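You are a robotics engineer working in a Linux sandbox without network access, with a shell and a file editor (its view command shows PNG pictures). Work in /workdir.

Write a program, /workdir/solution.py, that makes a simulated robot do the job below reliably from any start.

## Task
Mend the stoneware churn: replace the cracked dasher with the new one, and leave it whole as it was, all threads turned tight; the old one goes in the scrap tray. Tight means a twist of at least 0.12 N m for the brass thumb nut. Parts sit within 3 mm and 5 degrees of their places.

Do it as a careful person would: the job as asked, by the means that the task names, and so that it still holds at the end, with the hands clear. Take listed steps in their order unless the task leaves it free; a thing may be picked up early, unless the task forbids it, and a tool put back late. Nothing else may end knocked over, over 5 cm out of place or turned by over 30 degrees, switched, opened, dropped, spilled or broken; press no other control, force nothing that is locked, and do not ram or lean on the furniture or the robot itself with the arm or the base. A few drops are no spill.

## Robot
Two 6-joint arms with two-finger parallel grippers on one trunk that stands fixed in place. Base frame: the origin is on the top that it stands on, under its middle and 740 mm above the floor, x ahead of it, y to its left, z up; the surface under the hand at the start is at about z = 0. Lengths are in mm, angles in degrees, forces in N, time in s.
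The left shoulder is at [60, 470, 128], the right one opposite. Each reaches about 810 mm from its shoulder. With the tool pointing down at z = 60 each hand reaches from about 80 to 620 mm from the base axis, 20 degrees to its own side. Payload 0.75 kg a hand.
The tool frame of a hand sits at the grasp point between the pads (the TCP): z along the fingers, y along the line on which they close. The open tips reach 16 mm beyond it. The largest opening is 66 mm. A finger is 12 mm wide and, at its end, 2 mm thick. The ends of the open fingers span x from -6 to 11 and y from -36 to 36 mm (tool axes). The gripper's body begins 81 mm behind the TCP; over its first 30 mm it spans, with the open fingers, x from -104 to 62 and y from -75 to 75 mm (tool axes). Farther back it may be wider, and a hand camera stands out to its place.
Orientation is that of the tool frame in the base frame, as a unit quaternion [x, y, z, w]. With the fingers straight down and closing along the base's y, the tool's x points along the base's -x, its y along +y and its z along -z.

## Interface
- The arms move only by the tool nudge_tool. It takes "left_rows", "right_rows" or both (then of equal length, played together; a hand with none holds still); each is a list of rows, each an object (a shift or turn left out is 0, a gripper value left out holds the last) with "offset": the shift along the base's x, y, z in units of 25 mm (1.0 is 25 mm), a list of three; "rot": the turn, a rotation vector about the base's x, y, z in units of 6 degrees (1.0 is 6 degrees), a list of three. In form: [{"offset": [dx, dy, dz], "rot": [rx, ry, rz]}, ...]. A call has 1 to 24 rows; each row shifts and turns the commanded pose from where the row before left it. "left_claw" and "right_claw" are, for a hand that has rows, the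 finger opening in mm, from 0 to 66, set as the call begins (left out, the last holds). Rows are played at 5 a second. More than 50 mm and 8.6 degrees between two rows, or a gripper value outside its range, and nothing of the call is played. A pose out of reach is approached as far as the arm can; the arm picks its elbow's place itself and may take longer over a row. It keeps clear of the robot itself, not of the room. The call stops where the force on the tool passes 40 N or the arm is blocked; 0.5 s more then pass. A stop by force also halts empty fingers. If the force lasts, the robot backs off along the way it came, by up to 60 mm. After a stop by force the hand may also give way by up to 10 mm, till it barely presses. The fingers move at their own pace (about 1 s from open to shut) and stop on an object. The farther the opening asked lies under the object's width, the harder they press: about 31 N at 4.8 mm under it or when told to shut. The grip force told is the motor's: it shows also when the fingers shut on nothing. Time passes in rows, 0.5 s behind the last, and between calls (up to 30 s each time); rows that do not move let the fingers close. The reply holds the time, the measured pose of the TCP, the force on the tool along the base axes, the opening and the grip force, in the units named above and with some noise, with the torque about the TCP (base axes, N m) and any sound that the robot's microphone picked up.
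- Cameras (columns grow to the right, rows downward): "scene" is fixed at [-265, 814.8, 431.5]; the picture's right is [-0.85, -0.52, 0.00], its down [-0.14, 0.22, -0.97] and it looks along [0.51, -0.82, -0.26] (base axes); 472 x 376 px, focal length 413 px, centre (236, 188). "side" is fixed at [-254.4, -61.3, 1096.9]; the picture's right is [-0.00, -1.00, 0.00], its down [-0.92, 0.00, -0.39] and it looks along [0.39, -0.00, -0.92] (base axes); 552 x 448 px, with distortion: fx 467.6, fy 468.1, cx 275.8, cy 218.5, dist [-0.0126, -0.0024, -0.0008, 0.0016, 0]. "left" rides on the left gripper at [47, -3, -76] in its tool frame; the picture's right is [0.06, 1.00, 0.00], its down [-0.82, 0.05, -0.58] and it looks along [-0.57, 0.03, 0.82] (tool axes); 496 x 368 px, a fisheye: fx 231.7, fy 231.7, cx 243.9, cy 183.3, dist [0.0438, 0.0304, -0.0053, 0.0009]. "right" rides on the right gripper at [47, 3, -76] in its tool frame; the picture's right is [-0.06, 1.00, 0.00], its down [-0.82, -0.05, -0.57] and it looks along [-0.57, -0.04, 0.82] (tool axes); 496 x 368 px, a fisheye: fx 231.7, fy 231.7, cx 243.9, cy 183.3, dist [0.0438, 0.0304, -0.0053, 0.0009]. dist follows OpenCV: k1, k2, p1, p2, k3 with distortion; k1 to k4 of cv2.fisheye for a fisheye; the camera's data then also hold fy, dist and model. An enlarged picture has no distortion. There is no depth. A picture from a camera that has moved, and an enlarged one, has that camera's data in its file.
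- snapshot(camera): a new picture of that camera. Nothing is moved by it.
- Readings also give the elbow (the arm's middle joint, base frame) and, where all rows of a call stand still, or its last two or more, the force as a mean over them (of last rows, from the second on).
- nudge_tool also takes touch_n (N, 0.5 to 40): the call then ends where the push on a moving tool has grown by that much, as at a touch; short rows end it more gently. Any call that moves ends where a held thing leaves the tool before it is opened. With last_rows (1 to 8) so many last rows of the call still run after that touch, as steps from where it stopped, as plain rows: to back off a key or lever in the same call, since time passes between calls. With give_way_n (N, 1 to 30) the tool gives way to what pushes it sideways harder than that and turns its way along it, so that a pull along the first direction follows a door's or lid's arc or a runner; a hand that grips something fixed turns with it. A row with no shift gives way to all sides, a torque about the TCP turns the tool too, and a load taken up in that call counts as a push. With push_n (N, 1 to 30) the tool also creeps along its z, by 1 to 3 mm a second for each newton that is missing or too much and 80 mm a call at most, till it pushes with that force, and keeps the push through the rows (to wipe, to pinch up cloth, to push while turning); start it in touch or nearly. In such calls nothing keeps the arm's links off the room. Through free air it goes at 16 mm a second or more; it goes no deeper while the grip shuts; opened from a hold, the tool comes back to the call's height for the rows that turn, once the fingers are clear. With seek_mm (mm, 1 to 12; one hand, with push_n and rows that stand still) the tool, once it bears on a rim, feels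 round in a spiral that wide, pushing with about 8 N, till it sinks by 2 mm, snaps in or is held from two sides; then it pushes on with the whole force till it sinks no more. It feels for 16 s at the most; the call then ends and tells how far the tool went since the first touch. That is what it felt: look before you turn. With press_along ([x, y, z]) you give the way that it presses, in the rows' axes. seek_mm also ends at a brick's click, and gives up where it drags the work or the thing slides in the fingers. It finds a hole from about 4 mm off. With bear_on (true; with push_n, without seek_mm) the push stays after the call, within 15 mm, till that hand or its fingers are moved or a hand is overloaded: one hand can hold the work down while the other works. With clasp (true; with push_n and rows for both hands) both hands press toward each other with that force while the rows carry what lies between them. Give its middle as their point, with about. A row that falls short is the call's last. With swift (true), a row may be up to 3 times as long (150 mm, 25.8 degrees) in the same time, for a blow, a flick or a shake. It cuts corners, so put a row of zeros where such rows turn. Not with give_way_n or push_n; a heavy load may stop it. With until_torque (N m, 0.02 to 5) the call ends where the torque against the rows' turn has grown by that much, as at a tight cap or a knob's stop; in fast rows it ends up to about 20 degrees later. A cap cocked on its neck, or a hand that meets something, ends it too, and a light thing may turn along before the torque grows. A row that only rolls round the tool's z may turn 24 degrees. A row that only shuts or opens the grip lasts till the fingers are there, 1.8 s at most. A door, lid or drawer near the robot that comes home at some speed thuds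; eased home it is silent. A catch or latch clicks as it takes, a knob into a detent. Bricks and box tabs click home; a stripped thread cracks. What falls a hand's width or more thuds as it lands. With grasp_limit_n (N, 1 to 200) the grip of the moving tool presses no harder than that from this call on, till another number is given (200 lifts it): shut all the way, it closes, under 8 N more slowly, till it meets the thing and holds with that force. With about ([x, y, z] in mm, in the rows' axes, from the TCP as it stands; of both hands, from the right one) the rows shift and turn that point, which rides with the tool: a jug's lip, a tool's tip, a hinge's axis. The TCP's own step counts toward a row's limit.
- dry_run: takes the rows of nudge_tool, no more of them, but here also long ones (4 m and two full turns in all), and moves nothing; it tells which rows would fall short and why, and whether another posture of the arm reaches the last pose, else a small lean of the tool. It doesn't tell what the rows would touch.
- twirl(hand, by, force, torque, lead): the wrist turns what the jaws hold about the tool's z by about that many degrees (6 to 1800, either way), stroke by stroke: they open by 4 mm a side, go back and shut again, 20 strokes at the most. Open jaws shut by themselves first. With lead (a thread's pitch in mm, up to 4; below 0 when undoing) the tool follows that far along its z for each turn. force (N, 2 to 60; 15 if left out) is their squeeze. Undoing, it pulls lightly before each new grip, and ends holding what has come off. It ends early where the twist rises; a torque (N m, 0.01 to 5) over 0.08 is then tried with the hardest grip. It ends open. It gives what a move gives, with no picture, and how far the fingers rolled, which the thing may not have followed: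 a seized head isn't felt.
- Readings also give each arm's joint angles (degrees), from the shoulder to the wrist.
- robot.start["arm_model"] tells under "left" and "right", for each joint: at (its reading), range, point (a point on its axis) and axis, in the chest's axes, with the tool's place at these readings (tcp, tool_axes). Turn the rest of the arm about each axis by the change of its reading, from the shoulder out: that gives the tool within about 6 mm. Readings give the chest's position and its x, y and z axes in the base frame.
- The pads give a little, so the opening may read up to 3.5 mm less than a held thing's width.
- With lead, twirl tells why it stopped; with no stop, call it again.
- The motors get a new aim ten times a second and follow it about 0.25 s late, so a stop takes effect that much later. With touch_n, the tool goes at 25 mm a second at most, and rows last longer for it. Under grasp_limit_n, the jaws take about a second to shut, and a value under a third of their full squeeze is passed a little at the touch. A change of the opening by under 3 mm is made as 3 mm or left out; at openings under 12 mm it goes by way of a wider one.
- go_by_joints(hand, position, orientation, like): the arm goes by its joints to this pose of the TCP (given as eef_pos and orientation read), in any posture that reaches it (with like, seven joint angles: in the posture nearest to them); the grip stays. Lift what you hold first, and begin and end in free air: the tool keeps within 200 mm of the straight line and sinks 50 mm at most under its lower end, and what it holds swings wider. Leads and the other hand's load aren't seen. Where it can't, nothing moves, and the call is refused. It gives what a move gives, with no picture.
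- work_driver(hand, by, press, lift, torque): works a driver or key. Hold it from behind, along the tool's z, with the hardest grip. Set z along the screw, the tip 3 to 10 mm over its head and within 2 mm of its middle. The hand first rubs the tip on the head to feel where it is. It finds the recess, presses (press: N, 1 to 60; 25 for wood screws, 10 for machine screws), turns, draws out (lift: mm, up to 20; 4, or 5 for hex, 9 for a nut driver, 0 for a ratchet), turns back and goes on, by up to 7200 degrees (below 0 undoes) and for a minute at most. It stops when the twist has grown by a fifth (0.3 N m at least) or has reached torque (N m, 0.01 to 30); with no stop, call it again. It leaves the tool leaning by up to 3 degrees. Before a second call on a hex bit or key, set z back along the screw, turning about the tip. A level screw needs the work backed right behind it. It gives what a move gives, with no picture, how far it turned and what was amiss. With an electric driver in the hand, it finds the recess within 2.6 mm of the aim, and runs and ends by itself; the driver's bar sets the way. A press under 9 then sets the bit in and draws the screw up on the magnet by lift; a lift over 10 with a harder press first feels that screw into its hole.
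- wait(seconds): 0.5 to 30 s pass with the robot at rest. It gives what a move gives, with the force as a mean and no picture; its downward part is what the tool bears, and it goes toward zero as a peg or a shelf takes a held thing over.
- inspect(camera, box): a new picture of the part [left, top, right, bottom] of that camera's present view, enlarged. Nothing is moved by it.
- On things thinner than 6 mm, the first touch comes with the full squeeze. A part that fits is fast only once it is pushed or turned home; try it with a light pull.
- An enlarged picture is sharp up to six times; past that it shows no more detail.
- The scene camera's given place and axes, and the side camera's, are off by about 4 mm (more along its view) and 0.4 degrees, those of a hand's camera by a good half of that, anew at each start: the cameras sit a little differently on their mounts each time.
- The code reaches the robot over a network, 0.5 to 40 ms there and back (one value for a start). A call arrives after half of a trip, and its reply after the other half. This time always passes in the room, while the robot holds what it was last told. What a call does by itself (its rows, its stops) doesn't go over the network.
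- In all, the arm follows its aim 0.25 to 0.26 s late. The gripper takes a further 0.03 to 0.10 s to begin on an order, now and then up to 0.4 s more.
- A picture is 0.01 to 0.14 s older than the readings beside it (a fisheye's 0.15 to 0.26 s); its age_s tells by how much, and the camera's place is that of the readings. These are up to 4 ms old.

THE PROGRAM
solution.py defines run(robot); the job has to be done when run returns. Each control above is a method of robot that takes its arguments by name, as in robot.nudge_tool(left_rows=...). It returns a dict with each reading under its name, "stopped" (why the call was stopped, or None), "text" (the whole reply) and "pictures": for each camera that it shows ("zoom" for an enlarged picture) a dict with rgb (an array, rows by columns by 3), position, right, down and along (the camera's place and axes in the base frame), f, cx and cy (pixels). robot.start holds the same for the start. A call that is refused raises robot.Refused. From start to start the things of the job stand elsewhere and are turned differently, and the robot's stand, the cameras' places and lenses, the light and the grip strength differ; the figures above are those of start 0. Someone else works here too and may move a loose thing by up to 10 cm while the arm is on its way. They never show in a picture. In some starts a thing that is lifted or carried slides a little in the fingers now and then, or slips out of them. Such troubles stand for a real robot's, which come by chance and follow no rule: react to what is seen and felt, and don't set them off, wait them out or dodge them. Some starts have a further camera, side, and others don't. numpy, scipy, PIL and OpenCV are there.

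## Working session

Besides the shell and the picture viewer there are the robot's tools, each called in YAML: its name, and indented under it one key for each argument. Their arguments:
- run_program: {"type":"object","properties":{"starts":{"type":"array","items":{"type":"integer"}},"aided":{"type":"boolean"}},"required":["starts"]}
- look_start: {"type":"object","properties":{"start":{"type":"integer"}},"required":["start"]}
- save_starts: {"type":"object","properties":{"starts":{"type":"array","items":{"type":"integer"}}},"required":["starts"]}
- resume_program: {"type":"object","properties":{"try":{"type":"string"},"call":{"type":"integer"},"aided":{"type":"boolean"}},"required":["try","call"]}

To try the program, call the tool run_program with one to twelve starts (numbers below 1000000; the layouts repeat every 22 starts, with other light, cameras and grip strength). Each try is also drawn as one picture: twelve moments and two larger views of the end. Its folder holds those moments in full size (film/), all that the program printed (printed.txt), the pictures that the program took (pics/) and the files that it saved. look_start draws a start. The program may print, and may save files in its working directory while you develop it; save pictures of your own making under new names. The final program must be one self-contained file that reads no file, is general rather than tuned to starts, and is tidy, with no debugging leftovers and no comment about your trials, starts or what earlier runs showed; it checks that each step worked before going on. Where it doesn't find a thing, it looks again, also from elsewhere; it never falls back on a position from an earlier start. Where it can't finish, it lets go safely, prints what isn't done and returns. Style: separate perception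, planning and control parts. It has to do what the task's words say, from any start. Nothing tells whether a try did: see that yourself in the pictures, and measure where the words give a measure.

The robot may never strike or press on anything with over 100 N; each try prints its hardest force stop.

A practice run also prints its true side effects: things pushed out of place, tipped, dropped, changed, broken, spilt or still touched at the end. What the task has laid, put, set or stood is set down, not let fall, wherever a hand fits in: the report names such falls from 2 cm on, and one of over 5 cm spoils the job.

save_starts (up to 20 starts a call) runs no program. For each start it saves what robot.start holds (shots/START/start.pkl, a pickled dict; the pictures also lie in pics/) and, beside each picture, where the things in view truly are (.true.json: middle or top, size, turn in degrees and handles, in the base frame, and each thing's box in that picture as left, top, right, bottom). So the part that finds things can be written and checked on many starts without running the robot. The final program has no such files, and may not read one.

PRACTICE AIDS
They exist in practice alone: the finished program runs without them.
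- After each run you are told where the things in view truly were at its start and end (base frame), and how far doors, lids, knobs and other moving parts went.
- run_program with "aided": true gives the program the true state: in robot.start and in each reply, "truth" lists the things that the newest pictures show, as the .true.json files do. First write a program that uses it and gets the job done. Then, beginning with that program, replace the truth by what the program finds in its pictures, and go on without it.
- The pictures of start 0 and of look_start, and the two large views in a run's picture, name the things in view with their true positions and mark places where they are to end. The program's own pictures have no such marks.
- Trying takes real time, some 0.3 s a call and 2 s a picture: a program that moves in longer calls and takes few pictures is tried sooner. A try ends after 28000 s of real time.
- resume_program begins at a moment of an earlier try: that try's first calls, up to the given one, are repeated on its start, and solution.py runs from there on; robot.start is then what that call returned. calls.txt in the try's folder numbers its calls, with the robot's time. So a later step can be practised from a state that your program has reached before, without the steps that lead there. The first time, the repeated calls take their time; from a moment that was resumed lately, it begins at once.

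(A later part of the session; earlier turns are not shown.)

```bash
cd /workdir/dev; cat src/40_scene.py src/50_plan.py
```

```text
# ============================================================================
# Perception: finding the things, and keeping track of them
# ============================================================================

TABLE_GREEN = np.array([0.77, 1.0, 0.58])
CELL = 5.0
GRID = np.stack(np.meshgrid(np.arange(-400, 720, CELL), np.arange(-750, 755, CELL), indexing="ij"), -1)


class Sight(NamedTuple):
    """A picture from a hand's camera, with the readings of that hand."""
    hand: str
    reading: np.ndarray
    opening: float
    view: View


class Scene:
    """Where all things are. A thing stands on the table, and is in the filter, or rides on the churn or in a hand."""

    def __init__(self, world):
        self.world = world
        self.standing = []
        self.riding = {}    # name: carrier, and pose on it
        self.loose = set()  # riders that haven't been measured since they were moved
        self.fallen = set()  # parts that lie anyhow, until they have been stood up again
        self.readings = {}  # the newest of each hand
        self.balance = {}   # for each camera, the gains that take out its colour cast
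        self.room = self.table = None

    def pose(self, name):
        if name in HANDS:
            return self.world.tool(name, self.readings[name])
        if name in self.riding:
            carrier, offset = self.riding[name]
            return self.pose(carrier) @ offset
        return self.world.pose(name)

    def carrier(self, name):
        return self.riding.get(name, (None,))[0]

    def held(self, hand):
        return next((name for name in self.riding if self.carrier(name) == hand), None)

    def names(self):
        return self.standing + [name for name in self.riding if self.carrier(name) in (*HANDS, *self.standing)]

    def forget(self, name):
        self.riding.pop(name, None)
        self.standing = [other for other in self.standing if other != name]

    def stand(self, name, T, doubt):
        """Note a thing as standing level at about this pose."""
        self.forget(name)
        self.standing.append(name)
        self.fallen.discard(name)
        spin = doubt if KINDS[name].period else 0.01
        self.world.enter(name, upright(*T[:3, 3], yaw_of(T)), [doubt, doubt, 0.2, 0.1, 0.1, spin])

    def lie(self, name, T, doubt):
        """Note a part as fallen, at about this pose."""
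        self.stand(name, T, doubt)
        self.fallen.add(name)
        self.world.enter(name, T, [doubt] * 5 + [doubt if KINDS[name].period else 0.01])

    def hold(self, name):
        kind = KINDS[name]
        return name in self.fallen and tilt_of(self.pose(name)) > 10 and kind.rescue or kind.hold

    def ride(self, name, carrier, offset, loose=True):
        self.forget(name)
        self.riding[name] = (carrier, offset)
        (self.loose.add if loose else self.loose.discard)(name)

    def shape(self, name):
        """The shape of a thing with those that ride on it; loose ones only hide it."""
        shape = Shape(KINDS[name].shape.rough).add(self.carrier(name) == "churn" and KINDS[name].top or KINDS[name].shape)
        for other, (carrier, offset) in self.riding.items():
            if carrier == name and other in self.loose:
                shape.solids += self.shape(other).placed(offset)
            elif carrier == name:
                shape.add(self.shape(other), offset)
        return shape

    def camera(self, sight):
        return self.world.camera(sight.hand, sight.reading)

    def relative(self, sight, name):
        """The pose of a thing in the camera's frame."""
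        if self.carrier(name) == sight.hand:
            return inv(self.world.pose(sight.hand + " camera")) @ self.riding[name][1]
        return inv(self.camera(sight)) @ self.pose(name)

    def blockers(self, sight, name):
        """What may hide a thing and its riders, in the camera's frame."""
        solids = finger_shadow(sight.opening).placed(inv(self.world.pose(sight.hand + " camera")))
        for other in self.names():
            if name not in (other, self.carrier(other)):
                solids += KINDS[other].shape.placed(self.relative(sight, other))
        return solids + ROBOT.placed(inv(self.camera(sight)))

    def showing(self, sight, name):
        """The points of a thing that should show, in the camera's frame, and their share of its outline."""
        T = self.relative(sight, name)
        points, _, _, seen = sight.view.visible(self.shape(name), T, self.blockers(sight, name))
        return apply(T, points), seen

    def observe(self, sight, name):
        """Check a standing thing in a picture; this also refines its pose and the errors of the arm."""
        self.world.loosen(sight.hand, [0.01] * 6)
        self.world.loosen(name, [0.3, 0.3, 0, 0, 0, 0.3 * bool(KINDS[name].period)])
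        fit = self.world.observe(sight, name, self.shape(name), self.blockers(sight, name))
        riders = {other for other in self.riding if self.carrier(other) == name}
        if fit.match > 0.45 and not fit.good and riders - self.loose:
            self.loose |= riders
            return self.observe(sight, name)
        return fit.good

    def slips(self, name):
        """How a part may be off on its carrier: a covariance, the poses that look nearly alike, and larger slips."""
        kind, (carrier, offset) = KINDS[name], self.riding[name]
        spin = 5 if kind.period else 0.01
        swing = 180 if (name, carrier) == ("crank", "churn") else 30 * bool(kind.period)
        turns = sorted(range(-swing, swing + 1, 6), key=abs)
        if carrier == "churn":
            return (covariance(np.repeat(kind.play, (2, 1, 2)), spin), [np.eye(4)],
                    [inv(offset) @ upright(z=offset[2, 3] + z, yaw=yaw_of(offset) + yaw)
                     for z in (0, -3, 3)[:1 if kind.top else 3] for yaw in turns])
        grip, hinge = frame(self.hold(name).point), offset[1, :3]
        moves = [*product([0], (2, -2, -6, -10), (0, -10, 10)), *product((-5, 5), (0, -5), [0])]
        return (turning_about(grip[:3, 3], covariance(1.5, 1.5, 2, 3, 3, spin)),
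                [upright(yaw=yaw) for yaw in (0, 90)[:2 if kind.period == 90 else 1]],
                [grip @ frame(side * np.cross(hinge, UP) + z * UP, turn(tilt * hinge)) @ inv(grip) @ upright(yaw=yaw)
                 for side, z, tilt in moves for yaw in turns])

    def measure(self, sight, name):
        """Measure how a part sits on the churn or in the hand. Tells whether it shows."""
        shape, T, blockers = self.shape(name), self.relative(sight, name), self.blockers(sight, name)
        doubt, twins, slips = self.slips(name)

        def best(guesses):
            fits = []
            for guess in guesses:
                fits.append(sight.view.fit(shape, guess, doubt, blockers))
                if fits[-1].match > 0.85 and fits[-1].seen > 0.9 * fits[0].seen and len(fits) >= len(twins):
                    break
            return max(fits, key=lambda fit: fit.merit)

        fit = best(T @ twin for twin in twins)
        if fit.match < 0.8:
            slipped = best(T @ slip for slip in slips).pose
            other = best(slipped @ twin for twin in twins)
            fit = other if other.merit > fit.merit + 0.06 else fit
        if norm(log6(inv(T) @ fit.pose)) > 3:
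            fit = best([fit.pose])
        if fit.match > 0.6:
            carrier, offset = self.riding[name]
            self.ride(name, carrier, offset @ inv(T) @ fit.pose, loose=False)
        return fit.match > 0.6

    def colours(self, sight):
        return sight.view.colours(self.balance[sight.hand])

    def bare_table(self, sight, name):
        """A map of where the picture should show the bare table, if it weren't for a thing and its riders."""
        cells, bare = GRID[::2, ::2], self.table[::2, ::2].copy()
        points = apply(inv(self.camera(sight)), at_height(cells[bare], 0))
        bare[bare] = ~hidden(points, np.zeros(3), self.blockers(sight, name))
        return cv2.resize(cv2.erode(np.float32(bare), np.ones((3, 3))), GRID.shape[1::-1])

    def evidence(self, sight, layer, z=0.0, bare=None):
        """A layer of the picture, as a map at some height; it may be kept to where the bare table lies behind."""
        camera = self.camera(sight)
        points = apply(inv(camera), np.dstack([GRID, np.full(GRID.shape[:2], z)]))
        pixels = np.where(points[..., 2:] > 0, sight.view.pixels(points), -9)
        result = cv2.remap(layer, np.float32(pixels), None, cv2.INTER_LINEAR)
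        if bare is not None:
            behind = camera[:2, 3] + (GRID - camera[:2, 3]) * camera[2, 3] / max(camera[2, 3] - z, 1)
            result *= cv2.remap(bare, np.float32((behind - GRID[0, 0])[..., ::-1] / CELL), None, cv2.INTER_LINEAR)
        return result

    def map_table(self, sights):
        """Note the table's colour, how far it reaches, and how much bare room there is round each cell of it."""
        for hand in HANDS:
            samples = np.vstack([sight.view.table_colours() for sight in sights if sight.hand == hand])
            self.balance[hand] = TABLE_GREEN / np.median(samples, 0)
        green = np.max([self.evidence(sight, self.colours(sight)["green"]) for sight in sights], 0) > 0.5
        self.room = CELL * cv2.distanceTransform(np.uint8(green), cv2.DIST_L2, 5)
        low, high = np.percentile(GRID[self.room > 30], [0.3, 99.7], axis=0)
        self.table = ((GRID > low - 30) & (GRID < high + 30)).all(-1)

    def free_room(self, without=()):
        """For each cell, how far it lies from the robot's feet and from the things that stand about."""
        feet = np.abs(GRID) * (0, 1) + np.maximum(GRID, 60) * (1, 0)
        room = np.minimum(norm(GRID) - 48, np.where(GRID[..., 0] > -150, norm(feet - (60, 470)) - 100, 999))
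        for name in self.standing:
            if name not in without:
                room = np.minimum(room, KINDS[name].distance(self.pose(name), GRID))
        return room

    def propose(self, sights, name, count):
        """The standing poses at which the colours of the pictures speak most for a thing."""
        kind, layers = KINDS[name], []
        views = [(sight, self.colours(sight), self.bare_table(sight, name)) for sight in sights]
        room = self.table * self.free_room((name, "tray") if name == "old dasher" else (name,))
        for colour, points in kind.marks:
            maps = np.array([self.evidence(sight, colours[colour], points[0, 2], bare) for sight, colours, bare in views])
            if colour == "green":
                layers.append(np.where(np.abs(maps).max(0) > 0.5, 2 * np.maximum(maps.max(0), 0), np.float32(1)))
            else:
                maps = np.array([cv2.dilate(layer, np.ones((3, 3))) for layer in maps]) if kind.thin else maps
                layers.append(maps.sum(0) / np.maximum(np.abs(maps).sum(0), 1))
        yaws = np.arange(0, max(kind.period, 1), 5 if name == "leaflet" else 10)
        scores = np.array([sum(gather(layer, apply(upright(yaw=yaw), points)) for layer, (_, points) in zip(layers, kind.marks))
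                           for yaw in yaws])
        scores[:, room < 0.2 * kind.radius] = 0
        poses = []
        while len(poses) < count and scores.max() > 0.35 * (len(layers) + 1):
            k, i, j = np.unravel_index(scores.argmax(), scores.shape)
            poses.append(upright(*GRID[i, j], 0, yaws[k]))
            similar = np.abs(wrap(yaws - yaws[k], max(kind.period, 1))) < (50 if kind.period == 90 else 30)
            scores[similar[:, None, None] & (norm(GRID - GRID[i, j]) < 0.4 * kind.radius + 10)] = 0
        return poses

    def traces(self, sights, name, count):
        """Where a fallen part may be, by its colour: on the table, or on top of the churn."""
        kind, near = KINDS[name], norm(GRID - self.pose("churn")[:2, 3]) < 60
        disc, heights = patch(ring(0.8 * kind.size, 12), 0, 0.2), np.array([0, 118]) + 0.6 * kind.size
        scores = np.zeros((2, *near.shape))
        for sight in sights:
            layer = np.maximum(self.colours(sight)[kind.colour], 0)
            bare = self.bare_table(sight, name if kind.colour == "wood" else "churn")
            scores[0] += gather(self.evidence(sight, layer, heights[0], bare), disc) * self.table * ~near
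            scores[1] += gather(self.evidence(sight, layer, heights[1]), disc) * near
        places = []
        while len(places) < count and scores.max() > 0.15:
            k, i, j = np.unravel_index(scores.argmax(), scores.shape)
            places.append(frame(np.r_[GRID[i, j], heights[k]] - kind.middle))
            scores[k, near if k else norm(GRID - GRID[i, j]) < 1.5 * kind.size] = 0
        return places

    def best_fit(self, sight, name, guesses, doubt):
        """The best of the fits that start from some poses; None if too little shows."""
        shape, blockers, to_camera = self.shape(name), self.blockers(sight, name), inv(self.camera(sight))
        fits = [sight.view.fit(shape, to_camera @ T, doubt, blockers) for T in guesses]
        fits = sorted((fit for fit in fits if fit.seen > 0.35), key=lambda fit: -fit.match)[:6]
        fits = [sight.view.fit(shape, fit.pose, doubt / 4, blockers) for fit in fits]
        return max((fit for fit in fits if fit.seen > 0.45), key=lambda fit: fit.match, default=None)

    def detect(self, sight, name):
        """The fit of a thing standing anywhere in a picture, or None. Its place is found first, then its turn."""
        period, places, fit = KINDS[name].period, self.propose([sight], name, 3), None
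        doubt = covariance(6, 6, 5, 1.7, 1.7, 6 if period else 0.01)
        for step in ({90: 15, 180: 45}.get(period, 360), 15):
            yaws = range(0, {0: 1, 90: 90}.get(period, 360), step)
            fit = self.best_fit(sight, name, [T @ upright(yaw=yaw) for T in places for yaw in yaws], doubt)
            if fit is None:
                return None
            places = [self.camera(sight) @ fit.pose]
        return fit if fit.sure else None

    def find_on_churn(self, sight, name):
        """Search a picture for a part on its seat, or caught above it and askew, and note how it sits."""
        kind, churn = KINDS[name], self.pose("churn")
        heights = [kind.seat] if kind.top else np.arange(kind.seat, ROD_TOP, 6)
        guesses = [churn @ upright(z=z, yaw=yaw) @ frame(axes=turn((0, tilt, 0)))
                   for z in heights for tilt in (0, 13, 26) if tilt == 0 or z > kind.seat
                   for yaw in range(0, 360, 20 if kind.period else 60 if tilt else 360)]
        self.ride(name, "churn", upright(z=kind.seat))
        fit = self.best_fit(sight, name, guesses, covariance(2.5, 2.5, 3, 5, 5, 7 if kind.period else 0.01))
        if fit is None or not fit.sure:
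            self.forget(name)
            return False
        self.ride(name, "churn", inv(churn) @ self.camera(sight) @ fit.pose)
        self.fallen.discard(name)
        return True

    def likenesses(self, sight, name, doubt):
        """Some poses near the noted place of a part, turned in any way, at which it matches a picture."""
< truncated lines 280-406 >
... @ FLIP
    return frame(np.r_[link.shoulder[:2] + ring(p[1], 1, p[0])[0], p[2]], axes)


def between(A, B, share):
    return frame(A[:3, 3] + share * (B[:3, 3] - A[:3, 3]), turn(share * turn_of(B[:3, :3] @ A[:3, :3].T)) @ A[:3, :3])


def line(A, B, step=25.0, swing=6.0):
    count = int(max(norm(B[:3, 3] - A[:3, 3]) / step, norm(turn_of(B[:3, :3] @ A[:3, :3].T)) / swing)) + 1
    return [between(A, B, (k + 1) / count) for k in range(count)]


def arc(link, A, B, step=30.0, swing=7.0):
    """Poses from A to B that swing round the shoulder and keep the wrist within its range."""
    a, b = polar(link, A), polar(link, B)
    d = b - a
    length = norm([np.radians(d[0]) * max(a[1], b[1]), d[1], d[2]])
    count = int(max(length / step, (abs(d[0] + d[3]) + norm(d[4:])) / swing)) + 1
    return [from_polar(link, a + d * (k + 1) / count) for k in range(count)]


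def backed(T, distance):
    """A tool pose drawn back along the fingers."""
    return T @ frame((0, 0, -distance))


def aslant(name, offset, angle):
    """The pose of a held part that is tipped on the edge of its foot, so that the hand leans less."""
    T = frame(axes=turn(angle * unit(np.cross(UP, offset[2, :3]))))
    return raised(T, max(0, -apply(T, KINDS[name].shape.edges[:, :3])[:, 2].min()))


def hand_points(opening):
    """Points on the body of the hand, and on its fingers."""
    palm = [(x, y, z) for x in np.linspace(-104, 66, 8) for y in np.linspace(-75, 75, 7) for z in (-78, -160)
            if abs(y) < 60 or -60 < x < 45]
    wrist = np.vstack([at_height(ring(45, 8), z) for z in (-200, -245)])
    depths = np.arange(-44, 17, 5)
    blades = [(x * np.interp(z, (-45, 16), (24, 6)), side * (opening / 2 + np.interp(z, (-45, -20, 16), (45, 18, 3))), z)
              for x, side, z in product((-1, 1), (-1, 1), depths)]
    return np.vstack([palm, wrist, [(70, -20, -66), (70, 20, -66)]]), np.array(blades)


class Planner:
    """Chooses hands, grasps, places, viewpoints and routes."""
    LEANS = (0, 10, 20, 30)
    CLEAR = 20.0   # of everything, on the way across

    def __init__(self, scene):
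        self.scene, self.links = scene, scene.world.links

    def inward(self, hand, T):
        """The heading from a place to the shoulder."""
        return bearing(self.links[hand].shoulder - T[:3, 3])

    def nearest_hand(self, T):
        return min(HANDS, key=lambda hand: norm((self.links[hand].shoulder - T[:3, 3])[:2]))

    def station(self, hand, swing=5.0, radius=270.0, lean=0.0, height=330.0):
        """A pose above all things, swung towards the middle by an angle."""
        link = self.links[hand]
        return from_polar(link, [-swing * np.sign(link.shoulder[1]), radius, height, 0, lean, 0])

    def overlook(self, hand, T, shift=0.0):
        """A pose above all things, from which the surroundings of a place show clear of the fingers."""
        link = self.links[hand]
        swing, distance = polar(link, T)[:2]
        radius = np.clip(distance - 30, 220, 430)
        lean = np.clip((distance - radius - 30) / 8, -10, 25)
        return from_polar(link, [swing + np.degrees(shift / radius), radius, 310, 0, lean, 0])

    def obstacles(self, without=()):
        scene = self.scene
        return sum((KINDS[name].shape.placed(scene.pose(name)) for name in scene.names()
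                    if scene.carrier(name) not in HANDS and not {name, scene.carrier(name)} & set(without)), ROBOT.solids)

    def clearance(self, hand, poses, opening):
        """How near the hand, with what it holds, comes to anything at these poses."""
        points, held = np.vstack(hand_points(opening)), self.scene.held(hand)
        if held:
            points = np.vstack([points, apply(self.scene.riding[held][1], KINDS[held].shape.edges[::3, :3])])
        solids = self.obstacles()
        return min(depth_outside(apply(T, points), solids).min() for T in poses)

    def judge(self, hand, name, place, support):
        """A function that tells how awkward a tool pose is for taking or leaving a part at a place."""
        kind, link = KINDS[name], self.links[hand]
        body, blades = hand_points(kind.opening)
        things, others = self.obstacles([name]), self.obstacles([name, support])
        if support == ANYTHING:
            things, others = self.obstacles(), ROBOT.solids
        lift = max(ROD_TOP + 14 - place[2, 3], 0) if support == "churn" else 50

        def room(points, solids):
            return depth_outside(points, solids).min()

        def cost(T):
            strain = max(link.strain(T), link.strain(raised(T, lift)))
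            if strain == np.inf:
                return strain
            back, tips = apply(T, body), apply(T, blades)
            free = min(room(back, things), room(tips, others), back[:, 2].min())
            close = min(room(tips, things), tips[:, 2].min())
            return strain + 10 / free + (close < 0.5) if free > 6 and close > -2.5 else np.inf
        return cost

    def grasps(self, hand, name, place, support, lean):
        """The workable grasps of a part at a place, with some lean, each with its cost, the best first."""
        tilt, towards = tilt_of(place), bearing(place[:3, 2])
        if tilt > 10:
            pitch = 1.5 * lean if support == ANYTHING else tilt - lean
            options = [(0.3, hand_axes(towards, pitch)), (0, hand_axes(towards + 180, -pitch))]
        elif name == "crank":
            options = [(extra, hand_axes(yaw_of(place) + turned, lean)) for extra, turned in ((0, 180), (0.6, 160), (0.6, 200), (1.2, 0))]
        else:
            options = [(0, hand_axes(self.inward(hand, place) + turned, lean)) for turned in range(-120, 121, 20)]
        cost = self.judge(hand, name, place, support)
        hold = self.scene.hold(name) if support == ANYTHING else KINDS[name].hold
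        poses = [(extra, hold.grasp(place, axes)) for extra, axes in options]
        return ranked((cost(T) + extra + lean / 15, T) for extra, T in poses)

    def placings(self, hand, name, offset, place, support):
        """The workable tool poses that bring a held part to a place, each with its cost, the best first.

        In the tray, a dasher has most room with its blades towards the corners.
        On the churn, a part that is put on as it was saves turning the crank afterwards.
        A part that was picked up lying may be let go aslant, on the edge of its foot.
        """
        extras = {yaw: abs(wrap(yaw - 45, 90)) / 90 * (support == "tray") for yaw in range(0, 360, 15)}
        if support == "churn":
            extras = {"lid": {0: 0}, "crank": {0: 0, 180: 0.8},
                      "new dasher": {yaw: 0.7 * bool(yaw % 180) for yaw in extras}}.get(name, extras)
        cost = self.judge(hand, name, place, support)
        slants = range(0, KINDS[name].steady + 1, 15) if name in self.scene.fallen else [0]
        poses = [(extra + slant / 20, place @ upright(yaw=yaw) @ aslant(name, offset, slant) @ inv(offset))
                 for yaw, extra in extras.items() for slant in slants]
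        return ranked((cost(T) + extra, T) for extra, T in poses)

    def transfer(self, name, source, target, hands=HANDS):
        """The best way to carry a part between two places, each a pose and a support: cost, hand and grasp."""
        options = []
        for hand in hands:
            for lean in self.LEANS:
                if min(options, default=[np.inf], key=first)[0] < lean / 15:
                    break
                for cost, T in self.grasps(hand, name, *source, lean)[:None if name in ("lid", "crank") or source[1] == ANYTHING else 1]:
                    options += [(cost + more, hand, T) for more, _ in
                                self.placings(hand, name, inv(T) @ source[0], *target)[:1]]
        return min(options, default=None, key=first)

    def free_spots(self, name, margin):
        """Places on the bare table with room for a part, and that room."""
        room = np.minimum(self.scene.room, self.scene.free_room([name]))[::4, ::4] - KINDS[name].radius
        return GRID[::4, ::4][room > margin], room[room > margin]

    def parking(self, name, hand):
        """Where to keep a part for a while: handy, but out of the way. Room is left for larger parts to come."""
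        taken = []
        larger = [other for other in ("lid", "crank") if name in ("nut", "crank") and self.scene.carrier(other) == "churn"]
        for part in [other for other in larger if other != name] + [name]:
            spots, room = self.free_spots(part, 10)
            for spot, radius in taken:
                room = np.minimum(room, norm(spots - spot) - radius - KINDS[part].radius)
            own, other = (norm(spots - self.links[h].shoulder[:2]) for h in sorted(HANDS, key=lambda h: h != hand))
            costs = (np.abs(own - 300) + np.maximum(680 - other, 0) + 0.5 * np.maximum(150 - spots[:, 0], 0)
                     + 4 * np.maximum(65 - room, 0) + 0.4 * norm(spots - self.scene.pose("churn")[:2, 3]))
            for k in costs.argsort()[:60]:
                place = upright(*spots[k], 0, self.inward(hand, upright(*spots[k])) + 180)
                if room[k] > 10 and any(cost < 1.2 for cost, _ in self.grasps(hand, part, place, None, 0)):
                    taken.append((spots[k], KINDS[part].radius))
                    break
            else:
                raise Trouble(f"there is no room on the table for the {part}")
        return place

    def delivery(self, name, target):
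        """The best way to bring a part, wherever it is, to a place: cost, hand and grasp; or None."""
        hand = self.scene.carrier(name)
        if hand not in HANDS:
            return self.transfer(name, (self.scene.pose(name), ANYTHING if name in self.scene.fallen else hand), target)
        return next(((cost, hand, None) for cost, _ in self.placings(hand, name, self.scene.riding[name][1], *target)), None)

    def relay(self, name, target):
        """A place on the table from which a part can go on to its target: cost, hand, grasp and that place; or None."""
        spots, room = self.free_spots(name, 12)
        farther = np.max([norm(spots - link.shoulder[:2]) for link in self.links.values()], 0)
        options = []
        for k in (farther + 3 * np.maximum(35 - room, 0) + np.maximum(160 - norm(spots), 0)).argsort()[:12]:
            stop = (upright(*spots[k]), None)
            there, on = self.delivery(name, stop), self.transfer(name, stop, target, [self.nearest_hand(target[0])])
            if there and on:
                options.append((there[0] + on[0] + 15 / room[k], *there[1:], stop))
        return min(options, default=None, key=first)

    def righting(self, name):
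        """The hand, the grasp and the place with which a fallen part is best stood on the table."""
        spots, room = self.free_spots(name, 15)
        costs, options = norm(spots - self.scene.pose(name)[:2, 3]) / 400 + np.maximum(60 - room, 0) / 30, []
        while costs.min() < min(options, default=[20], key=first)[0] and len(options) < 8:
            k = costs.argmin()
            stop = (upright(*spots[k]), None)
            way = self.delivery(name, stop)
            options += [(way[0] + costs[k], *way[1:], stop)] if way else []
            costs[norm(spots - spots[k]) < 90] = np.inf
        if not options:
            raise Trouble(f"no hand can stand the {name} up")
        return min(options, key=first)[1:]

    def next_leg(self, name, target):
        """The hand, the grasp and the place for the next leg of a part's way."""
        if name in self.scene.fallen:
            return self.righting(name)
        way = self.delivery(name, target)
        if way is None or way[0] > 2.5:
            relay = self.relay(name, target)
            if relay and (way is None or relay[0] + 0.5 < way[0]):
                return relay[1:]
        if way is None and name in self.scene.standing:   # it may be wedged in among other things
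            self.scene.fallen.add(name)
            return self.righting(name)
        if way is None:
            raise Trouble(f"no hand can bring the {name} to its place")
        return way[1], way[2], target

    def viewpoint(self, sight, name, base):
        """Near a pose of the hand, the one from which a thing shows best."""
        hand, options = sight.hand, []
        for roll, back, side, up in product((0, -45, 45, -90, 90), (0, 50, 110), (0, -170, 170), (0, 40)):
            T = base @ upright(yaw=roll)
            ahead = unit(T[:3, 0] * (1, 1, 0))
            shift = back * ahead + side * np.cross(UP, ahead) + up * UP
            options.append((norm(shift) / 700 + abs(roll) / 600, frame(shift) @ T))
        best = (0, base)
        for cost, T in ranked(options):
            if cost - 0.75 >= best[0]:
                break
            if self.links[hand].strain(T) < np.inf and self.clearance(hand, [T], sight.opening) > self.CLEAR / 2:
                seen = self.scene.showing(sight._replace(reading=self.scene.world.reading_at(hand, T)), name)[1]
                best = min(best, (cost - min(seen, 0.75) + 0.3 * (seen < 0.45), T), key=first)
        return best[1]

    def route(self, hand, start, goal, opening):
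        """Poses from start to goal that keep clear of everything, as low and short as can be."""
        link = self.links[hand]

        def lifted(T, height, radius):
            p = polar(link, T)
            p[1:3] = min(p[1], radius), max(p[2], height)
            while p[1] > 250 and link.stretch(from_polar(link, p)) > 0.97:
                p[1] -= 10
            return from_polar(link, p)

        ends = min(self.CLEAR, self.clearance(hand, [start, goal], opening) - 3)
        reach = max(0.98, link.stretch(start), link.stretch(goal)) + 0.003
        top, best = max(start[2, 3], goal[2, 3]), (-np.inf, None)
        for rise, radius in product((None, 0, 20, 45, 80, 130, 200, 280), (999, 330, 250)):
            stops = [start, goal] if rise is None else [start, lifted(start, top + rise, radius), lifted(goal, top + rise, radius), goal]
            legs = [arc(link, A, B) for A, B in pairs(stops)]
            poses = [T for leg, (A, B) in zip(legs, pairs(stops)) if norm(log6(inv(A) @ B)) > 1 for T in leg] or [goal]
            if max(map(link.stretch, poses)) > reach:
                continue
            middle = len(legs) // 2
            across = self.clearance(hand, [stops[middle]] + legs[middle], opening)
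            room = self.clearance(hand, poses, opening)
            if room >= ends and across >= self.CLEAR:
                return poses
            best = max(best, (min(room, ends) + 0.01 * across, poses), key=first)
        if best[0] < min(3, ends - 3):
            raise Trouble("there is no clear way for the hand")
        return best[1]


def first(option):
    return option[0]


def ranked(options):
    return sorted((option for option in options if option[0] < np.inf), key=first)
```

```bash
cd /workdir/dev; cat src/60_control.py src/25_parts.py; cat x_drop.py; cat drop_queue.txt
```

```text
# ============================================================================
# Control: one arm
# ============================================================================

def rounded(T):
    """The robot keeps its orders to a tenth of a millimetre."""
    return frame(T[:3, 3].round(1), T[:3, :3])


class Arm:
    """One arm, moved in true poses. Its joints are soft and stick, so the orders have to lead the readings."""
    MOST_LEAD = np.array([np.inf, np.inf, np.inf, 0.9, 0.9, np.inf])   # so that the wrist gives way sideways

    def __init__(self, robot, scene, planner, hand):
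        self.robot, self.scene, self.planner, self.hand = robot, scene, planner, hand
        self.world, self.link = scene.world, scene.world.links[hand]
        self.note(robot.start)
        self.order, self.order_known, self.shut = self.reading, False, False
        self.width = 0.0   # of what the fingers were last shut on
        self.lens = View(robot.start["pictures"][hand])
        fit = self.lens.fit(fingers(self.opening), inv(self.lens.pose) @ self.reading, covariance([3] * 3, [0.25] * 3))
        self.world.enter_arm(hand, inv(fit.pose))

    def note(self, reply):
        self.reply, self.opening = reply, reply[self.hand + "_opening"]
        self.force, self.torque = reply[self.hand + "_force"], reply[self.hand + "_wrist_torque"]
        axes = Rotation.from_quat(reply[self.hand + "_orientation"]).as_matrix()
        self.reading = self.scene.readings[self.hand] = frame(reply[self.hand + "_eef_pos"], axes)

    @property
    def pose(self):
        return self.world.tool(self.hand, self.reading)

    @property
    def at_ease(self):
        """The order that leaves every joint where it is, in the middle of its slack."""
        return self.link.bent(self.reading, self.link.slack(self.reading)[0])

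    def play(self, orders, claw=None, **options):
        """Go through some orders, one for each row. Tells whether they ran to their end."""
        if claw is not None:
            options[self.hand + "_claw"], self.shut = float(claw), claw == 0
        for start in range(0, len(orders), 24):
            path = [rounded(T) for T in [self.order] + orders[start:start + 24]]
            rows = [{"offset": ((B[:3, 3] - A[:3, 3]) / 25).tolist(), "rot": (turn_of(B[:3, :3] @ A[:3, :3].T) / 6).tolist()}
                    for A, B in pairs(path)]
            self.note(self.robot.nudge_tool(**{self.hand + "_rows": rows}, **options))
            if self.reply["stopped"] or "out of reach" in self.reply["text"]:
                self.order, self.order_known = self.reading, False
                return False
            self.order = path[-1]
        return True

    def reset_order(self):
        """Rows only shift the order; at the start and after a stop it has to be set outright."""
        if self.order_known:
            return
        order = rounded(self.at_ease)
        try:
            self.note(self.robot.go_by_joints(
                hand=self.hand, position=order[:3, 3].tolist(), like=list(self.reply[self.hand + "_joint angles"]),
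                orientation=Rotation.from_matrix(order[:3, :3]).as_quat().tolist()))
        except self.robot.Refused:
            return
        self.order, self.order_known = order, True

    @property
    def holds(self):
        return self.shut and -4.5 < self.opening - self.width < 3

    def relax(self, claw=None):
        """Stay in place without pressing on anything, while the fingers go to an opening."""
        orders = line(self.order, self.at_ease)
        self.play(orders + orders[-1:] * (claw is not None), claw)

    def grip(self, hold, light=False):
        orders, self.width = line(self.order, self.at_ease), hold.width
        self.play(orders + orders[-1:] * 4, 0, grasp_limit_n=12 if light else 200)

    def pause(self):
        self.play([self.order])

    def roll(self, angle, rise=0.0, step=22.0, before=0, after=0, **options):
        """Turn the last joint alone, between some still rows; seen from above, a positive angle is anticlockwise."""
        shares = [0] * before + list(np.linspace(0, 1, int(abs(angle) / step) + 2)[1:]) + [1] * after
        return self.play([raised(self.order, rise * share) @ upright(yaw=-angle * share) for share in shares], **options)

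    def follow(self, poses, free=False, before=0, after=0, **options):
        """Go through some poses. Unless the way is free, the lead that the orders have built up is kept."""
        link, orders = self.link, [self.order]
        lead = wrap(link.angles(self.order) - link.angles(self.reading))
        for A, B in pairs([self.reading] + [self.world.reading_at(self.hand, T) for T in poses]):
            change, (middle, width) = wrap(link.angles(B) - link.angles(A)), link.slack(B)
            way = np.sign(change) * (np.abs(change) > 0.2 * width)
            most = width if free else self.MOST_LEAD
            spare = np.clip(lead - middle, -most, most)
            lead = middle + spare + way * np.maximum(0.7 * width - way * spare, 0)
            orders += line(orders[-1], link.bent(B, lead), 48, 8.4)
        return self.play(orders[:1] * before + orders[1:] + orders[-1:] * after, **options)

    def move(self, goal, **options):
        return self.follow(line(self.pose, goal), **options)

    def travel(self, goal, claw=None):
        """Go to a pose by a clear route. Only an empty hand changes its opening."""
        claw = None if self.scene.held(self.hand) else claw
        self.reset_order()
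        poses = self.planner.route(self.hand, self.pose, goal, max(self.opening, claw or 0))
        if not self.follow(poses, free=True, after=2, claw=claw):
            raise Trouble("the hand was stopped on its way")

    def sight(self, name=None):
        """A new picture; with a name, an enlarged one of that thing."""
        sight = Sight(self.hand, self.reading, self.opening, self.lens)
        points = self.scene.showing(sight, name)[0] if name else []
        if len(points):
            pixels = self.lens.pixels(points)
            low, high = np.clip([pixels.min(0) - 16, pixels.max(0) + 16], 0, self.lens.size)
            if (high - low).max() < 240:
                reply = self.robot.inspect(camera=self.hand, box=np.r_[low, high].tolist())
                return sight._replace(view=View(reply["pictures"]["zoom"]))
        return sight._replace(view=View(self.robot.snapshot(camera=self.hand)["pictures"][self.hand]))


class Stroke:
    """A straight move in small steps that holds a point of the tool on its line and notices when it is held up."""

    def __init__(self, arm, way, point=(0, 0, 0)):
        self.arm, self.way, self.point = arm, way, point
        self.lag = 0.0   # how far the orders have run ahead of the tool
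        self.shift = np.zeros(3)   # of the line, as found by touch
        self.friction = 9.0 if way[2] > 0 else 5.5   # the most force against the way that is read in free air

    @property
    def place(self):
        return apply(self.arm.pose, self.point)

    @property
    def push(self):
        return -self.way @ self.arm.force - self.friction

    def sideways(self, vector):
        return vector - (vector @ self.way) * self.way

    def gap(self, goal):
        return (apply(goal, self.point) - self.place) @ self.way

    def miss(self, goal):
        return self.sideways(apply(goal, self.point) + self.shift - self.place)

    def step(self, goal, length, lean=0.7):
        """Small corrections are left to the wrist, up to some lean, since the large joints stick."""
        start, shift = self.place, limited(self.miss(goal), 6)
        lever = start - self.arm.link.wrist(self.arm.pose)
        axes = turn(np.degrees(np.cross(lever, shift) / (lever @ lever))) @ self.arm.pose[:3, :3]
        axes = turn(limited(self.sideways(turn_of(axes @ goal[:3, :3].T)), lean)) @ goal[:3, :3]
        if not self.arm.move(frame(start + shift + length * self.way, axes) @ frame(-np.array(self.point))):
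            raise Trouble("the hand was stopped")
        went = (self.place - start) @ self.way
        self.lag = max(0.0, self.lag + length - went) * (length > 0)
        if went > max(2.0, 0.9 * length):
            self.lag, self.friction = 0.0, self.friction + np.clip(self.push, 0, 1)

    def line_up(self, goal, tolerance, depth=np.inf, lean=0.7):
        """Correct what is amiss sideways and, if it is more than some depth, along the way."""
        for _ in range(4):
            if abs(self.gap(goal)) > depth:
                self.step(goal, self.gap(goal), lean)
            elif norm(self.miss(goal)) > tolerance:
                self.step(goal, 0, lean)

    def run(self, goal, pace, press=4.5, tolerance=1.5, lag=20.0):
        """Go on to a goal, slowing down near it. Tells whether it was reached before the tool pressed on something."""
        while self.gap(goal) > tolerance:
            if self.push > press + 4 * (self.lag < 1) or self.lag > lag:
                return False
            self.step(goal, min(max(0.6 * self.gap(goal), min(self.gap(goal) - 0.5, 5), 2), pace))
        return True

    def touch_down(self, goal):
        """Go on slowly, a little past a goal, till the held part rests on something."""
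        self.run(frame(5 * self.way) @ goal, 3, 3, lag=self.lag + 5.5)

    def feel_round(self, goal, twist):
        """Slide to and fro across the line, ever wider, touching down lightly. Tells whether the tool then sank on."""
        self.arm.relax()
        level, middle, easing = self.gap(goal), self.shift - self.miss(goal), True
        for k in range(60):
            spread = 1 + k / 70
            self.shift = middle + (*ring(2.4 * spread, 1, 155 * k)[0], 0)
            self.step(goal @ upright(yaw=twist * spread * np.sin(2 * k)), -1.0 if easing else 0.9, lean=2)
            if self.gap(goal) < level - 1.3:
                self.lag, self.shift = 0.0, (middle + self.shift - self.miss(goal)) / 2
                return True
            easing = self.gap(goal) < level + 0.25 if easing else self.lag > 2.2
        return False

    def work_in(self, goal, pace, twist=0.0):
        """Go on to a goal, feeling round where the held part catches."""
        for _ in range(8):
            if self.run(goal, pace, lag=pace + 0.8):
                return True
            if not self.feel_round(goal, twist):
                break
        return False
# ============================================================================
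# Perception: what the things look like. Each has its origin on its axis, at its foot.
# ============================================================================

def fingers(opening):
    shape = Shape()
    for side in (-1, 1):
        inner, root = opening / 2, opening / 2 + 3.5
        tip = [(x, side * y, 16) for x, y in rect(-1.85, 8.2, inner, inner + 1.6)]
        knuckle = [(x, side * y, -20) for x, y in rect(-14.8, 15.2, root, root + 14.4)]
        shape.wedge(tip, knuckle, [6, 1, 6, 0], [16, 0, 16, 0])
    return shape


def finger_shadow(opening):
    """The fingers with a margin, as things that hide others."""
    shape = Shape()
    for side in (-1, 1):
        inner = opening / 2 - 1.5
        tip = [(x, side * y, 17.5) for x, y in rect(-3.5, 9.5, inner, inner + 5)]
        shape.wedge(tip, [(x, side * y, -60) for x, y in rect(-31, 25, inner, inner + 38)])
        shape.prism(rect(-25, 22, *sorted(side * (inner + np.array([22, 75])))), -75, -38, along=0, up=0)
    return shape


def crock_shape():
    """The board, the crock, and the rod in it with its stud. The board counts most, since it alone shows the turn."""
    shape = Shape().lathe([(0, 15), (65.3, 15), (65.3, 105), (63.5, 106), (58, 106), (57, 105), (57, 25)],
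                          count=60, rungs=0, weights=[0, 1, 1, 1, 1])
    shape.solids = []
    for k in range(12):
        shape.add(Shape().prism(rect(57.5, 62.5, -15.4, 15.4), 15, 104.5, along=0, up=0), upright(yaw=30 * k))
    shape.prism(rect(-90, 90, -80, 80), 0, 15.1, along=24, up=0, top=2, bottom=0)
    shape.lathe([(0, 30), (4, 30), (4, 141.6), (3, 142)], count=12, rungs=8, weights=[0, 1])
    return shape.lathe([(0, 142), (3, 142), (3, 152), (2.1, 153), (0, 153)], count=12, rungs=6, weights=[0, 1, 1])


def dasher_shaft(lower_rungs):
    """Its lower end can't be made out in the dark of the crock."""
    return (Shape().lathe([(0, 0), (10, 0), (10, 62)], rungs=lower_rungs, weights=[0])
            .lathe([(0, 62), (10, 62), (10, 99), (8, 99)], count=24, rungs=3, weights=[0, 1])
            .prism(hexagon(17), 99, 111, along=5, bottom=0).lathe([(9, 111), (4.5, 111), (4.5, 100)], count=16))


def dasher_shape():
    shape = dasher_shaft(5)
    for k in range(4):
        shape.add(Shape().prism(rect(10, 50, -2.5, 2.5), 0, 60, along=[6, 1, 6, 0], up=[0, 6, 6, 0]), upright(yaw=90 * k))
    return shape


def lid_shape():
    return (Shape().lathe([(0, 6), (66, 6), (66, 14.9), (62.9, 17.9), (23, 17.9)], count=72, rungs=0)
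            .lathe([(30, 17.9), (23, 17.9), (23, 27), (22, 28), (12, 28), (12, 0)], count=32, rungs=0, weights=[0.5, 1, 1, 1]))


def crank_shape():
    return (Shape().lathe([(0, 0), (17, 0), (17, 12), (8, 12)], count=36, rungs=3).hole(hexagon(18), 12)
            .prism(rect(14, 65.5, -6.7, 6.7), 0.8, 7.2, along=[8, 2, 8, 0], up=0)
            .lathe([(0, 8.4), (8.9, 8.4), (8.9, 40), (7.4, 42), (0, 42)], at=(56, 0), count=16, rungs=5, weights=[0.5, 1, 1]))


def nut_shape():
    """Its knurling is left out."""
    return (Shape(rough=1.5).lathe([(0, 0), (13.1, 0), (13.1, 11)], count=24, rungs=2, weights=[0.2])
            .lathe([(12.58, 0), (12.58, 12), (3.36, 12), (3.36, 0)], count=40, rungs=0, weights=[1, 0.5]))


def tray_shape():
    """Only its outside shows reliably, since it is of bright metal."""
    shape = Shape().prism(rect(-85, 85, -75, 75), 1, 35, along=14, up=0, bottom=0.3)
    shape.solids = []
    for k, (out, side) in enumerate([(85, 75), (75, 85)] * 2):
        shape.add(Shape().prism(rect(out - 3, out, -side, side), 1, 35, along=0, up=0), upright(yaw=90 * k))
    return shape


def leaflet_shape():
    near, far = ([(x, -97, 0), (x, -1, 265), (x, 1, 265), (x, 97, 0)] for x in (-210, 210))
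    return Shape().wedge(near, far, [16, 0, 16, 0], [30, 30, 0, 30]).wedge(far, near, [16, 0, 16, 0])


def robot_shape():
    """The mast, and the feet of both arms."""
    shape = Shape().lathe([(0, 0), (48, 0), (48, 70)], rungs=0)
    shape.wedge(at_height(rect(-35, 30, -28, 28), 60), at_height(rect(-230, -150, -28, 28), 600))
    for y in (-470, 470):
        shape.lathe([(0, 0), (105, 0), (105, 25)], at=(60, y), rungs=0).lathe([(0, 0), (65, 0), (65, 150)], at=(60, y), rungs=0)
        shape.prism(rect(-140, 60, y - 55, y + 55), 0, 80, along=0, up=0)
    return shape


def patch(outline, z, inner=0.0):
    """Points that fill an outline round the origin."""
    return at_height(np.vstack([outline * share for share in np.linspace(inner, 1, 4)]), z)


def border(x, y):
    """Points along a rectangle of these half sizes."""
    corners = rect(-x, x, -y, y)
    return np.vstack([a + spread(12) * (b - a) for a, b in zip(corners, np.roll(corners, -1, 0))])


class Hold(NamedTuple):
    """Where the fingers take a part."""
    point: tuple
    width: float
    depth: float   # how far the point lies beyond the TCP

    def grasp(self, T, axes, aside=2.0):
        """The tool pose with these axes that has the point between its pads, a little aside, where they are wider."""
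        return frame(apply(T, self.point), axes) @ frame((-aside, 0, -self.depth))


@dataclass(eq=False)
class Kind:
    shape: Shape
    half: tuple           # half its length and width; a width of 0 stands for a circle
    period: float         # the turn after which it looks about the same; 0 if round
    marks: list           # colours, and level patches of points where they show
    hold: Hold = Hold((0, 0, 0), 0, 0)
    opening: float = 0.0
    seat: float = 0.0     # height of its foot in the churn
    entry: float = 0.0    # height of its foot where it begins to go over what holds it there
    play: tuple = ()      # how far it may be off there: sideways, in height and in tilt
    top: Shape = None     # what shows of it in the churn, if not all
    thin: bool = False    # whether its marks are narrower than a cell of the map
    colour: str = "wood"
    rescue: Hold = None   # for when it has tipped over, if not the usual one
    tilts: int = 90       # the most tilt at which it is looked for after a fall
    steady: int = 30      # the most tilt from which it surely drops back on its foot

    @property
    def middle(self):
        return self.shape.edges[:, :3].mean(0)

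    @property
    def size(self):
        return np.sqrt(self.shape.edges[:, :3].var(0).sum())

    @property
    def radius(self):
        return norm(self.half)

    def distance(self, T, points):
        """How far points on the table lie from the footprint."""
        local = (points - T[:2, 3]) @ T[:2, :2]
        return norm(np.maximum(np.abs(local) - self.half, 0)) if self.half[1] else norm(local) - self.radius


ROD_TOP = 153.0
TRAY_FLOOR = 4.0


def dasher_kind():
    cross = np.vstack([ring(r, 4) for r in range(15, 50, 5)])
    marks = [("not green", at_height(points, z)) for points, z in ((cross, 10), (cross, 55), (ring(4, 4), 80), (ring(4, 4), 105))]
    return Kind(dasher_shape(), (51, 0), 90, marks + [("green", at_height(ring(62, 24), 0))],
                Hold((0, 0, 86), 20, 0), 42, seat=30, entry=ROD_TOP, play=(1.2, 0.4, 0.3),
                top=dasher_shaft(0), thin=True, tilts=120)


KINDS = {
    "churn": Kind(crock_shape(), (90, 80), 180, [
        ("wood", patch(border(85, 75), 15, 0.9)), ("not green", patch(ring(60, 24), 106)),
        ("green", at_height(border(100, 90), 0))], Hold((0, 0, 145), 0, 0)),
    "tray": Kind(tray_shape(), (85, 75), 180, [
        ("grey", patch(border(72, 62), 4)), ("not green", patch(border(80, 70), 35, 0.9)),
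        ("green", at_height(border(95, 85), 0))]),
    "leaflet": Kind(leaflet_shape(), (210, 97), 180, [
        *[("not green", patch(border(203, 92 - 0.36 * z), z, 0.7)) for z in (0, 100, 200)],
        ("green", at_height(border(222, 109), 0))]),
    "new dasher": dasher_kind(),
    "old dasher": dasher_kind(),
    "lid": Kind(lid_shape(), (66, 0), 0, [("wood", patch(ring(60, 24), 18)), ("green", at_height(ring(76, 24), 0))],
                Hold((0, 0, 24), 46, 12.5), 64, seat=100, entry=141, play=(1.5, 0.7, 0.5)),
    "crank": Kind(crank_shape(), (66, 0), 360, [
        ("red", patch(ring(14, 12), 12, 0.8)), ("red", at_height(np.c_[np.arange(20, 46, 3), np.zeros(9)], 7)),
        ("green", at_height(border(52, 26) + (25, 0), 0))],
        Hold((0, 0, 7), 34, 13), 50, seat=129, entry=141, play=(1.2, 1, 3),
        colour="red", rescue=Hold((56, 0, 27), 17.8, 11), tilts=120),
    "nut": Kind(nut_shape(), (14, 0), 0, [("wood", patch(ring(9, 8), 12, 0.5)), ("green", at_height(ring(24, 16), 0))],
                Hold((0, 0, 7), 26, 13), 40, seat=142, entry=ROD_TOP, play=(1.2, 1.5, 1),
                colour="brass", rescue=Hold((0, 0, 6), 26, 10), steady=45),
}
ROBOT = robot_shape()
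# ---- experiment: a carried part is let go on its way ----
MOMENTS={84:('nut','table','left'),110:('crank','table','left'),135:('lid','table','left'),167:('old dasher','tray','right'),187:('new dasher','churn','right')}
def next_experiment():
    p='/workdir/dev/drop_queue.txt';L=open(p).read().strip().split('\n');open(p,'w').write('\n'.join(L[1:]));return L[0].split()
def restore(run,n):
    global TAPE
    old=read_tape(f'/workdir/runs/{run}/tape.pkl');TAPE.start=_unpack(old[0][2]);job=Job(TAPE)
    S=pickle.load(open(f'/workdir/dev/states/{run}.pkl','rb'));d=S[n]
    vars(job.scene.world).update(d['world']);vars(job.scene).update(d['scene']);vars(job.scene).update(S['maps'])
    last=next(old[k][2] for k in range(n,-1,-1) if 'left_eef_pos' in old[k][2])
    for arm in job.arms.values():
        arm.note(last);arm.order=arm.reading
    job.home_yaw={k:0.0 for k in('crank','lid','nut','new dasher')};job.undone=9
    return job
def run(robot):
    global TAPE
    TAPE=Tape(robot)
    mode,n,dist,turned,*rest=next_experiment();n=int(n);dist=float(dist);name,where,hand=MOMENTS[n]
    job=restore('027_start47',n);job.active=hand;arm=job.arms[hand];arm.shut=job.scene.held(hand) is not None;arm.width=KINDS[name].hold.width
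    log('X',mode,name,dist,turned);travel=Arm.travel;armed=[True];seen=[]
    def dropping(s,goal,claw=None):
        if not(armed and s.scene.held(s.hand)):return travel(s,goal,claw)
        armed.clear();s.reset_order();A=s.pose;poses=[A]+s.planner.route(s.hand,A,goal,s.opening)
        poses=[T for a,b in pairs(poses) for T in line(a,b,2)]
        if float(turned):
            R=turn((0,0,float(turned)));poses=[frame(A[:3,3]+R@(T[:3,3]-A[:3,3]),T[:3,:3]) for T in poses]
        L=np.cumsum([norm(b[:3,3]-a[:3,3]) for a,b in pairs([A]+poses)]);k=min(int(np.searchsorted(L,dist)),len(poses)-2)
        s.follow(poses[:k+1][::-12][::-1],free=True,after=1)
        log('X let go at',fm(s.scene.pose(name)),'from churn',(s.scene.pose(name)-s.scene.pose('churn'))[:3,3])
        s.follow(poses[k+1:k+6][-1:],free=True,after=2,claw=min(s.opening+12,66));s.play([s.order]*8,0);TAPE.dropped=TAPE.n
        raise Trouble('the hand was stopped on its way')
    Arm.travel=dropping
    try:
        if mode=='look':
            try:job.bring(name,where)
            except Trouble:pass
            job.withdraw(arm);sc=job.scene;last=job.missing[name]
            if sc.over_churn(last):
                arm=job.churn_arm()
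                for roll in(0,70,-70):
                    job.face(arm,'churn',job.over_churn(arm,roll,215 if name in('nut','crank') else 260),66);s=arm.sight();sc.observe(s,'churn')
            else:job.look_at(last)
            for t in TAPE.robot.snapshot(camera='scene').get('truth') or []:TRUTH[t['name']]={**t,'n':TAPE.n}
            t=TRUTH.get(TN[name]);print(name,dist,turned,'->',t and {k:t[k] for k in('centre','yaw','tilt','n')});log('X close')
            if t:
                kind=KINDS[name];c=np.array(t['centre']);place=frame(c-kind.middle);sc.lie(name,place);arm=job.use(job.planner.nearest_hand(place))
                for roll in(0,80,-80):
                    job.face(arm,name,job.over(arm,c+(30+2*kind.size)*UP,roll),66);s=arm.sight();sc.observe(s,'churn')
                    if name=='nut':
                        u=arm.lens.pixels(apply(inv(sc.camera(s)),c));TAPE.inspect(camera=arm.hand,box=np.clip(np.r_[u-(90,67),u+(90,67)],0,[496,368]*2).tolist())
        else:
            print(name,dist,turned,'done' if job.attempt(partial(job.bring,name,where),name) else 'FAILED',TAPE.n)
            if rest:job.attempt(partial(job.bring,name,rest[0]),name)
    except Exception:
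        log(traceback.format_exc());print(traceback.format_exc().strip().split('\n')[-1][-200:])
```

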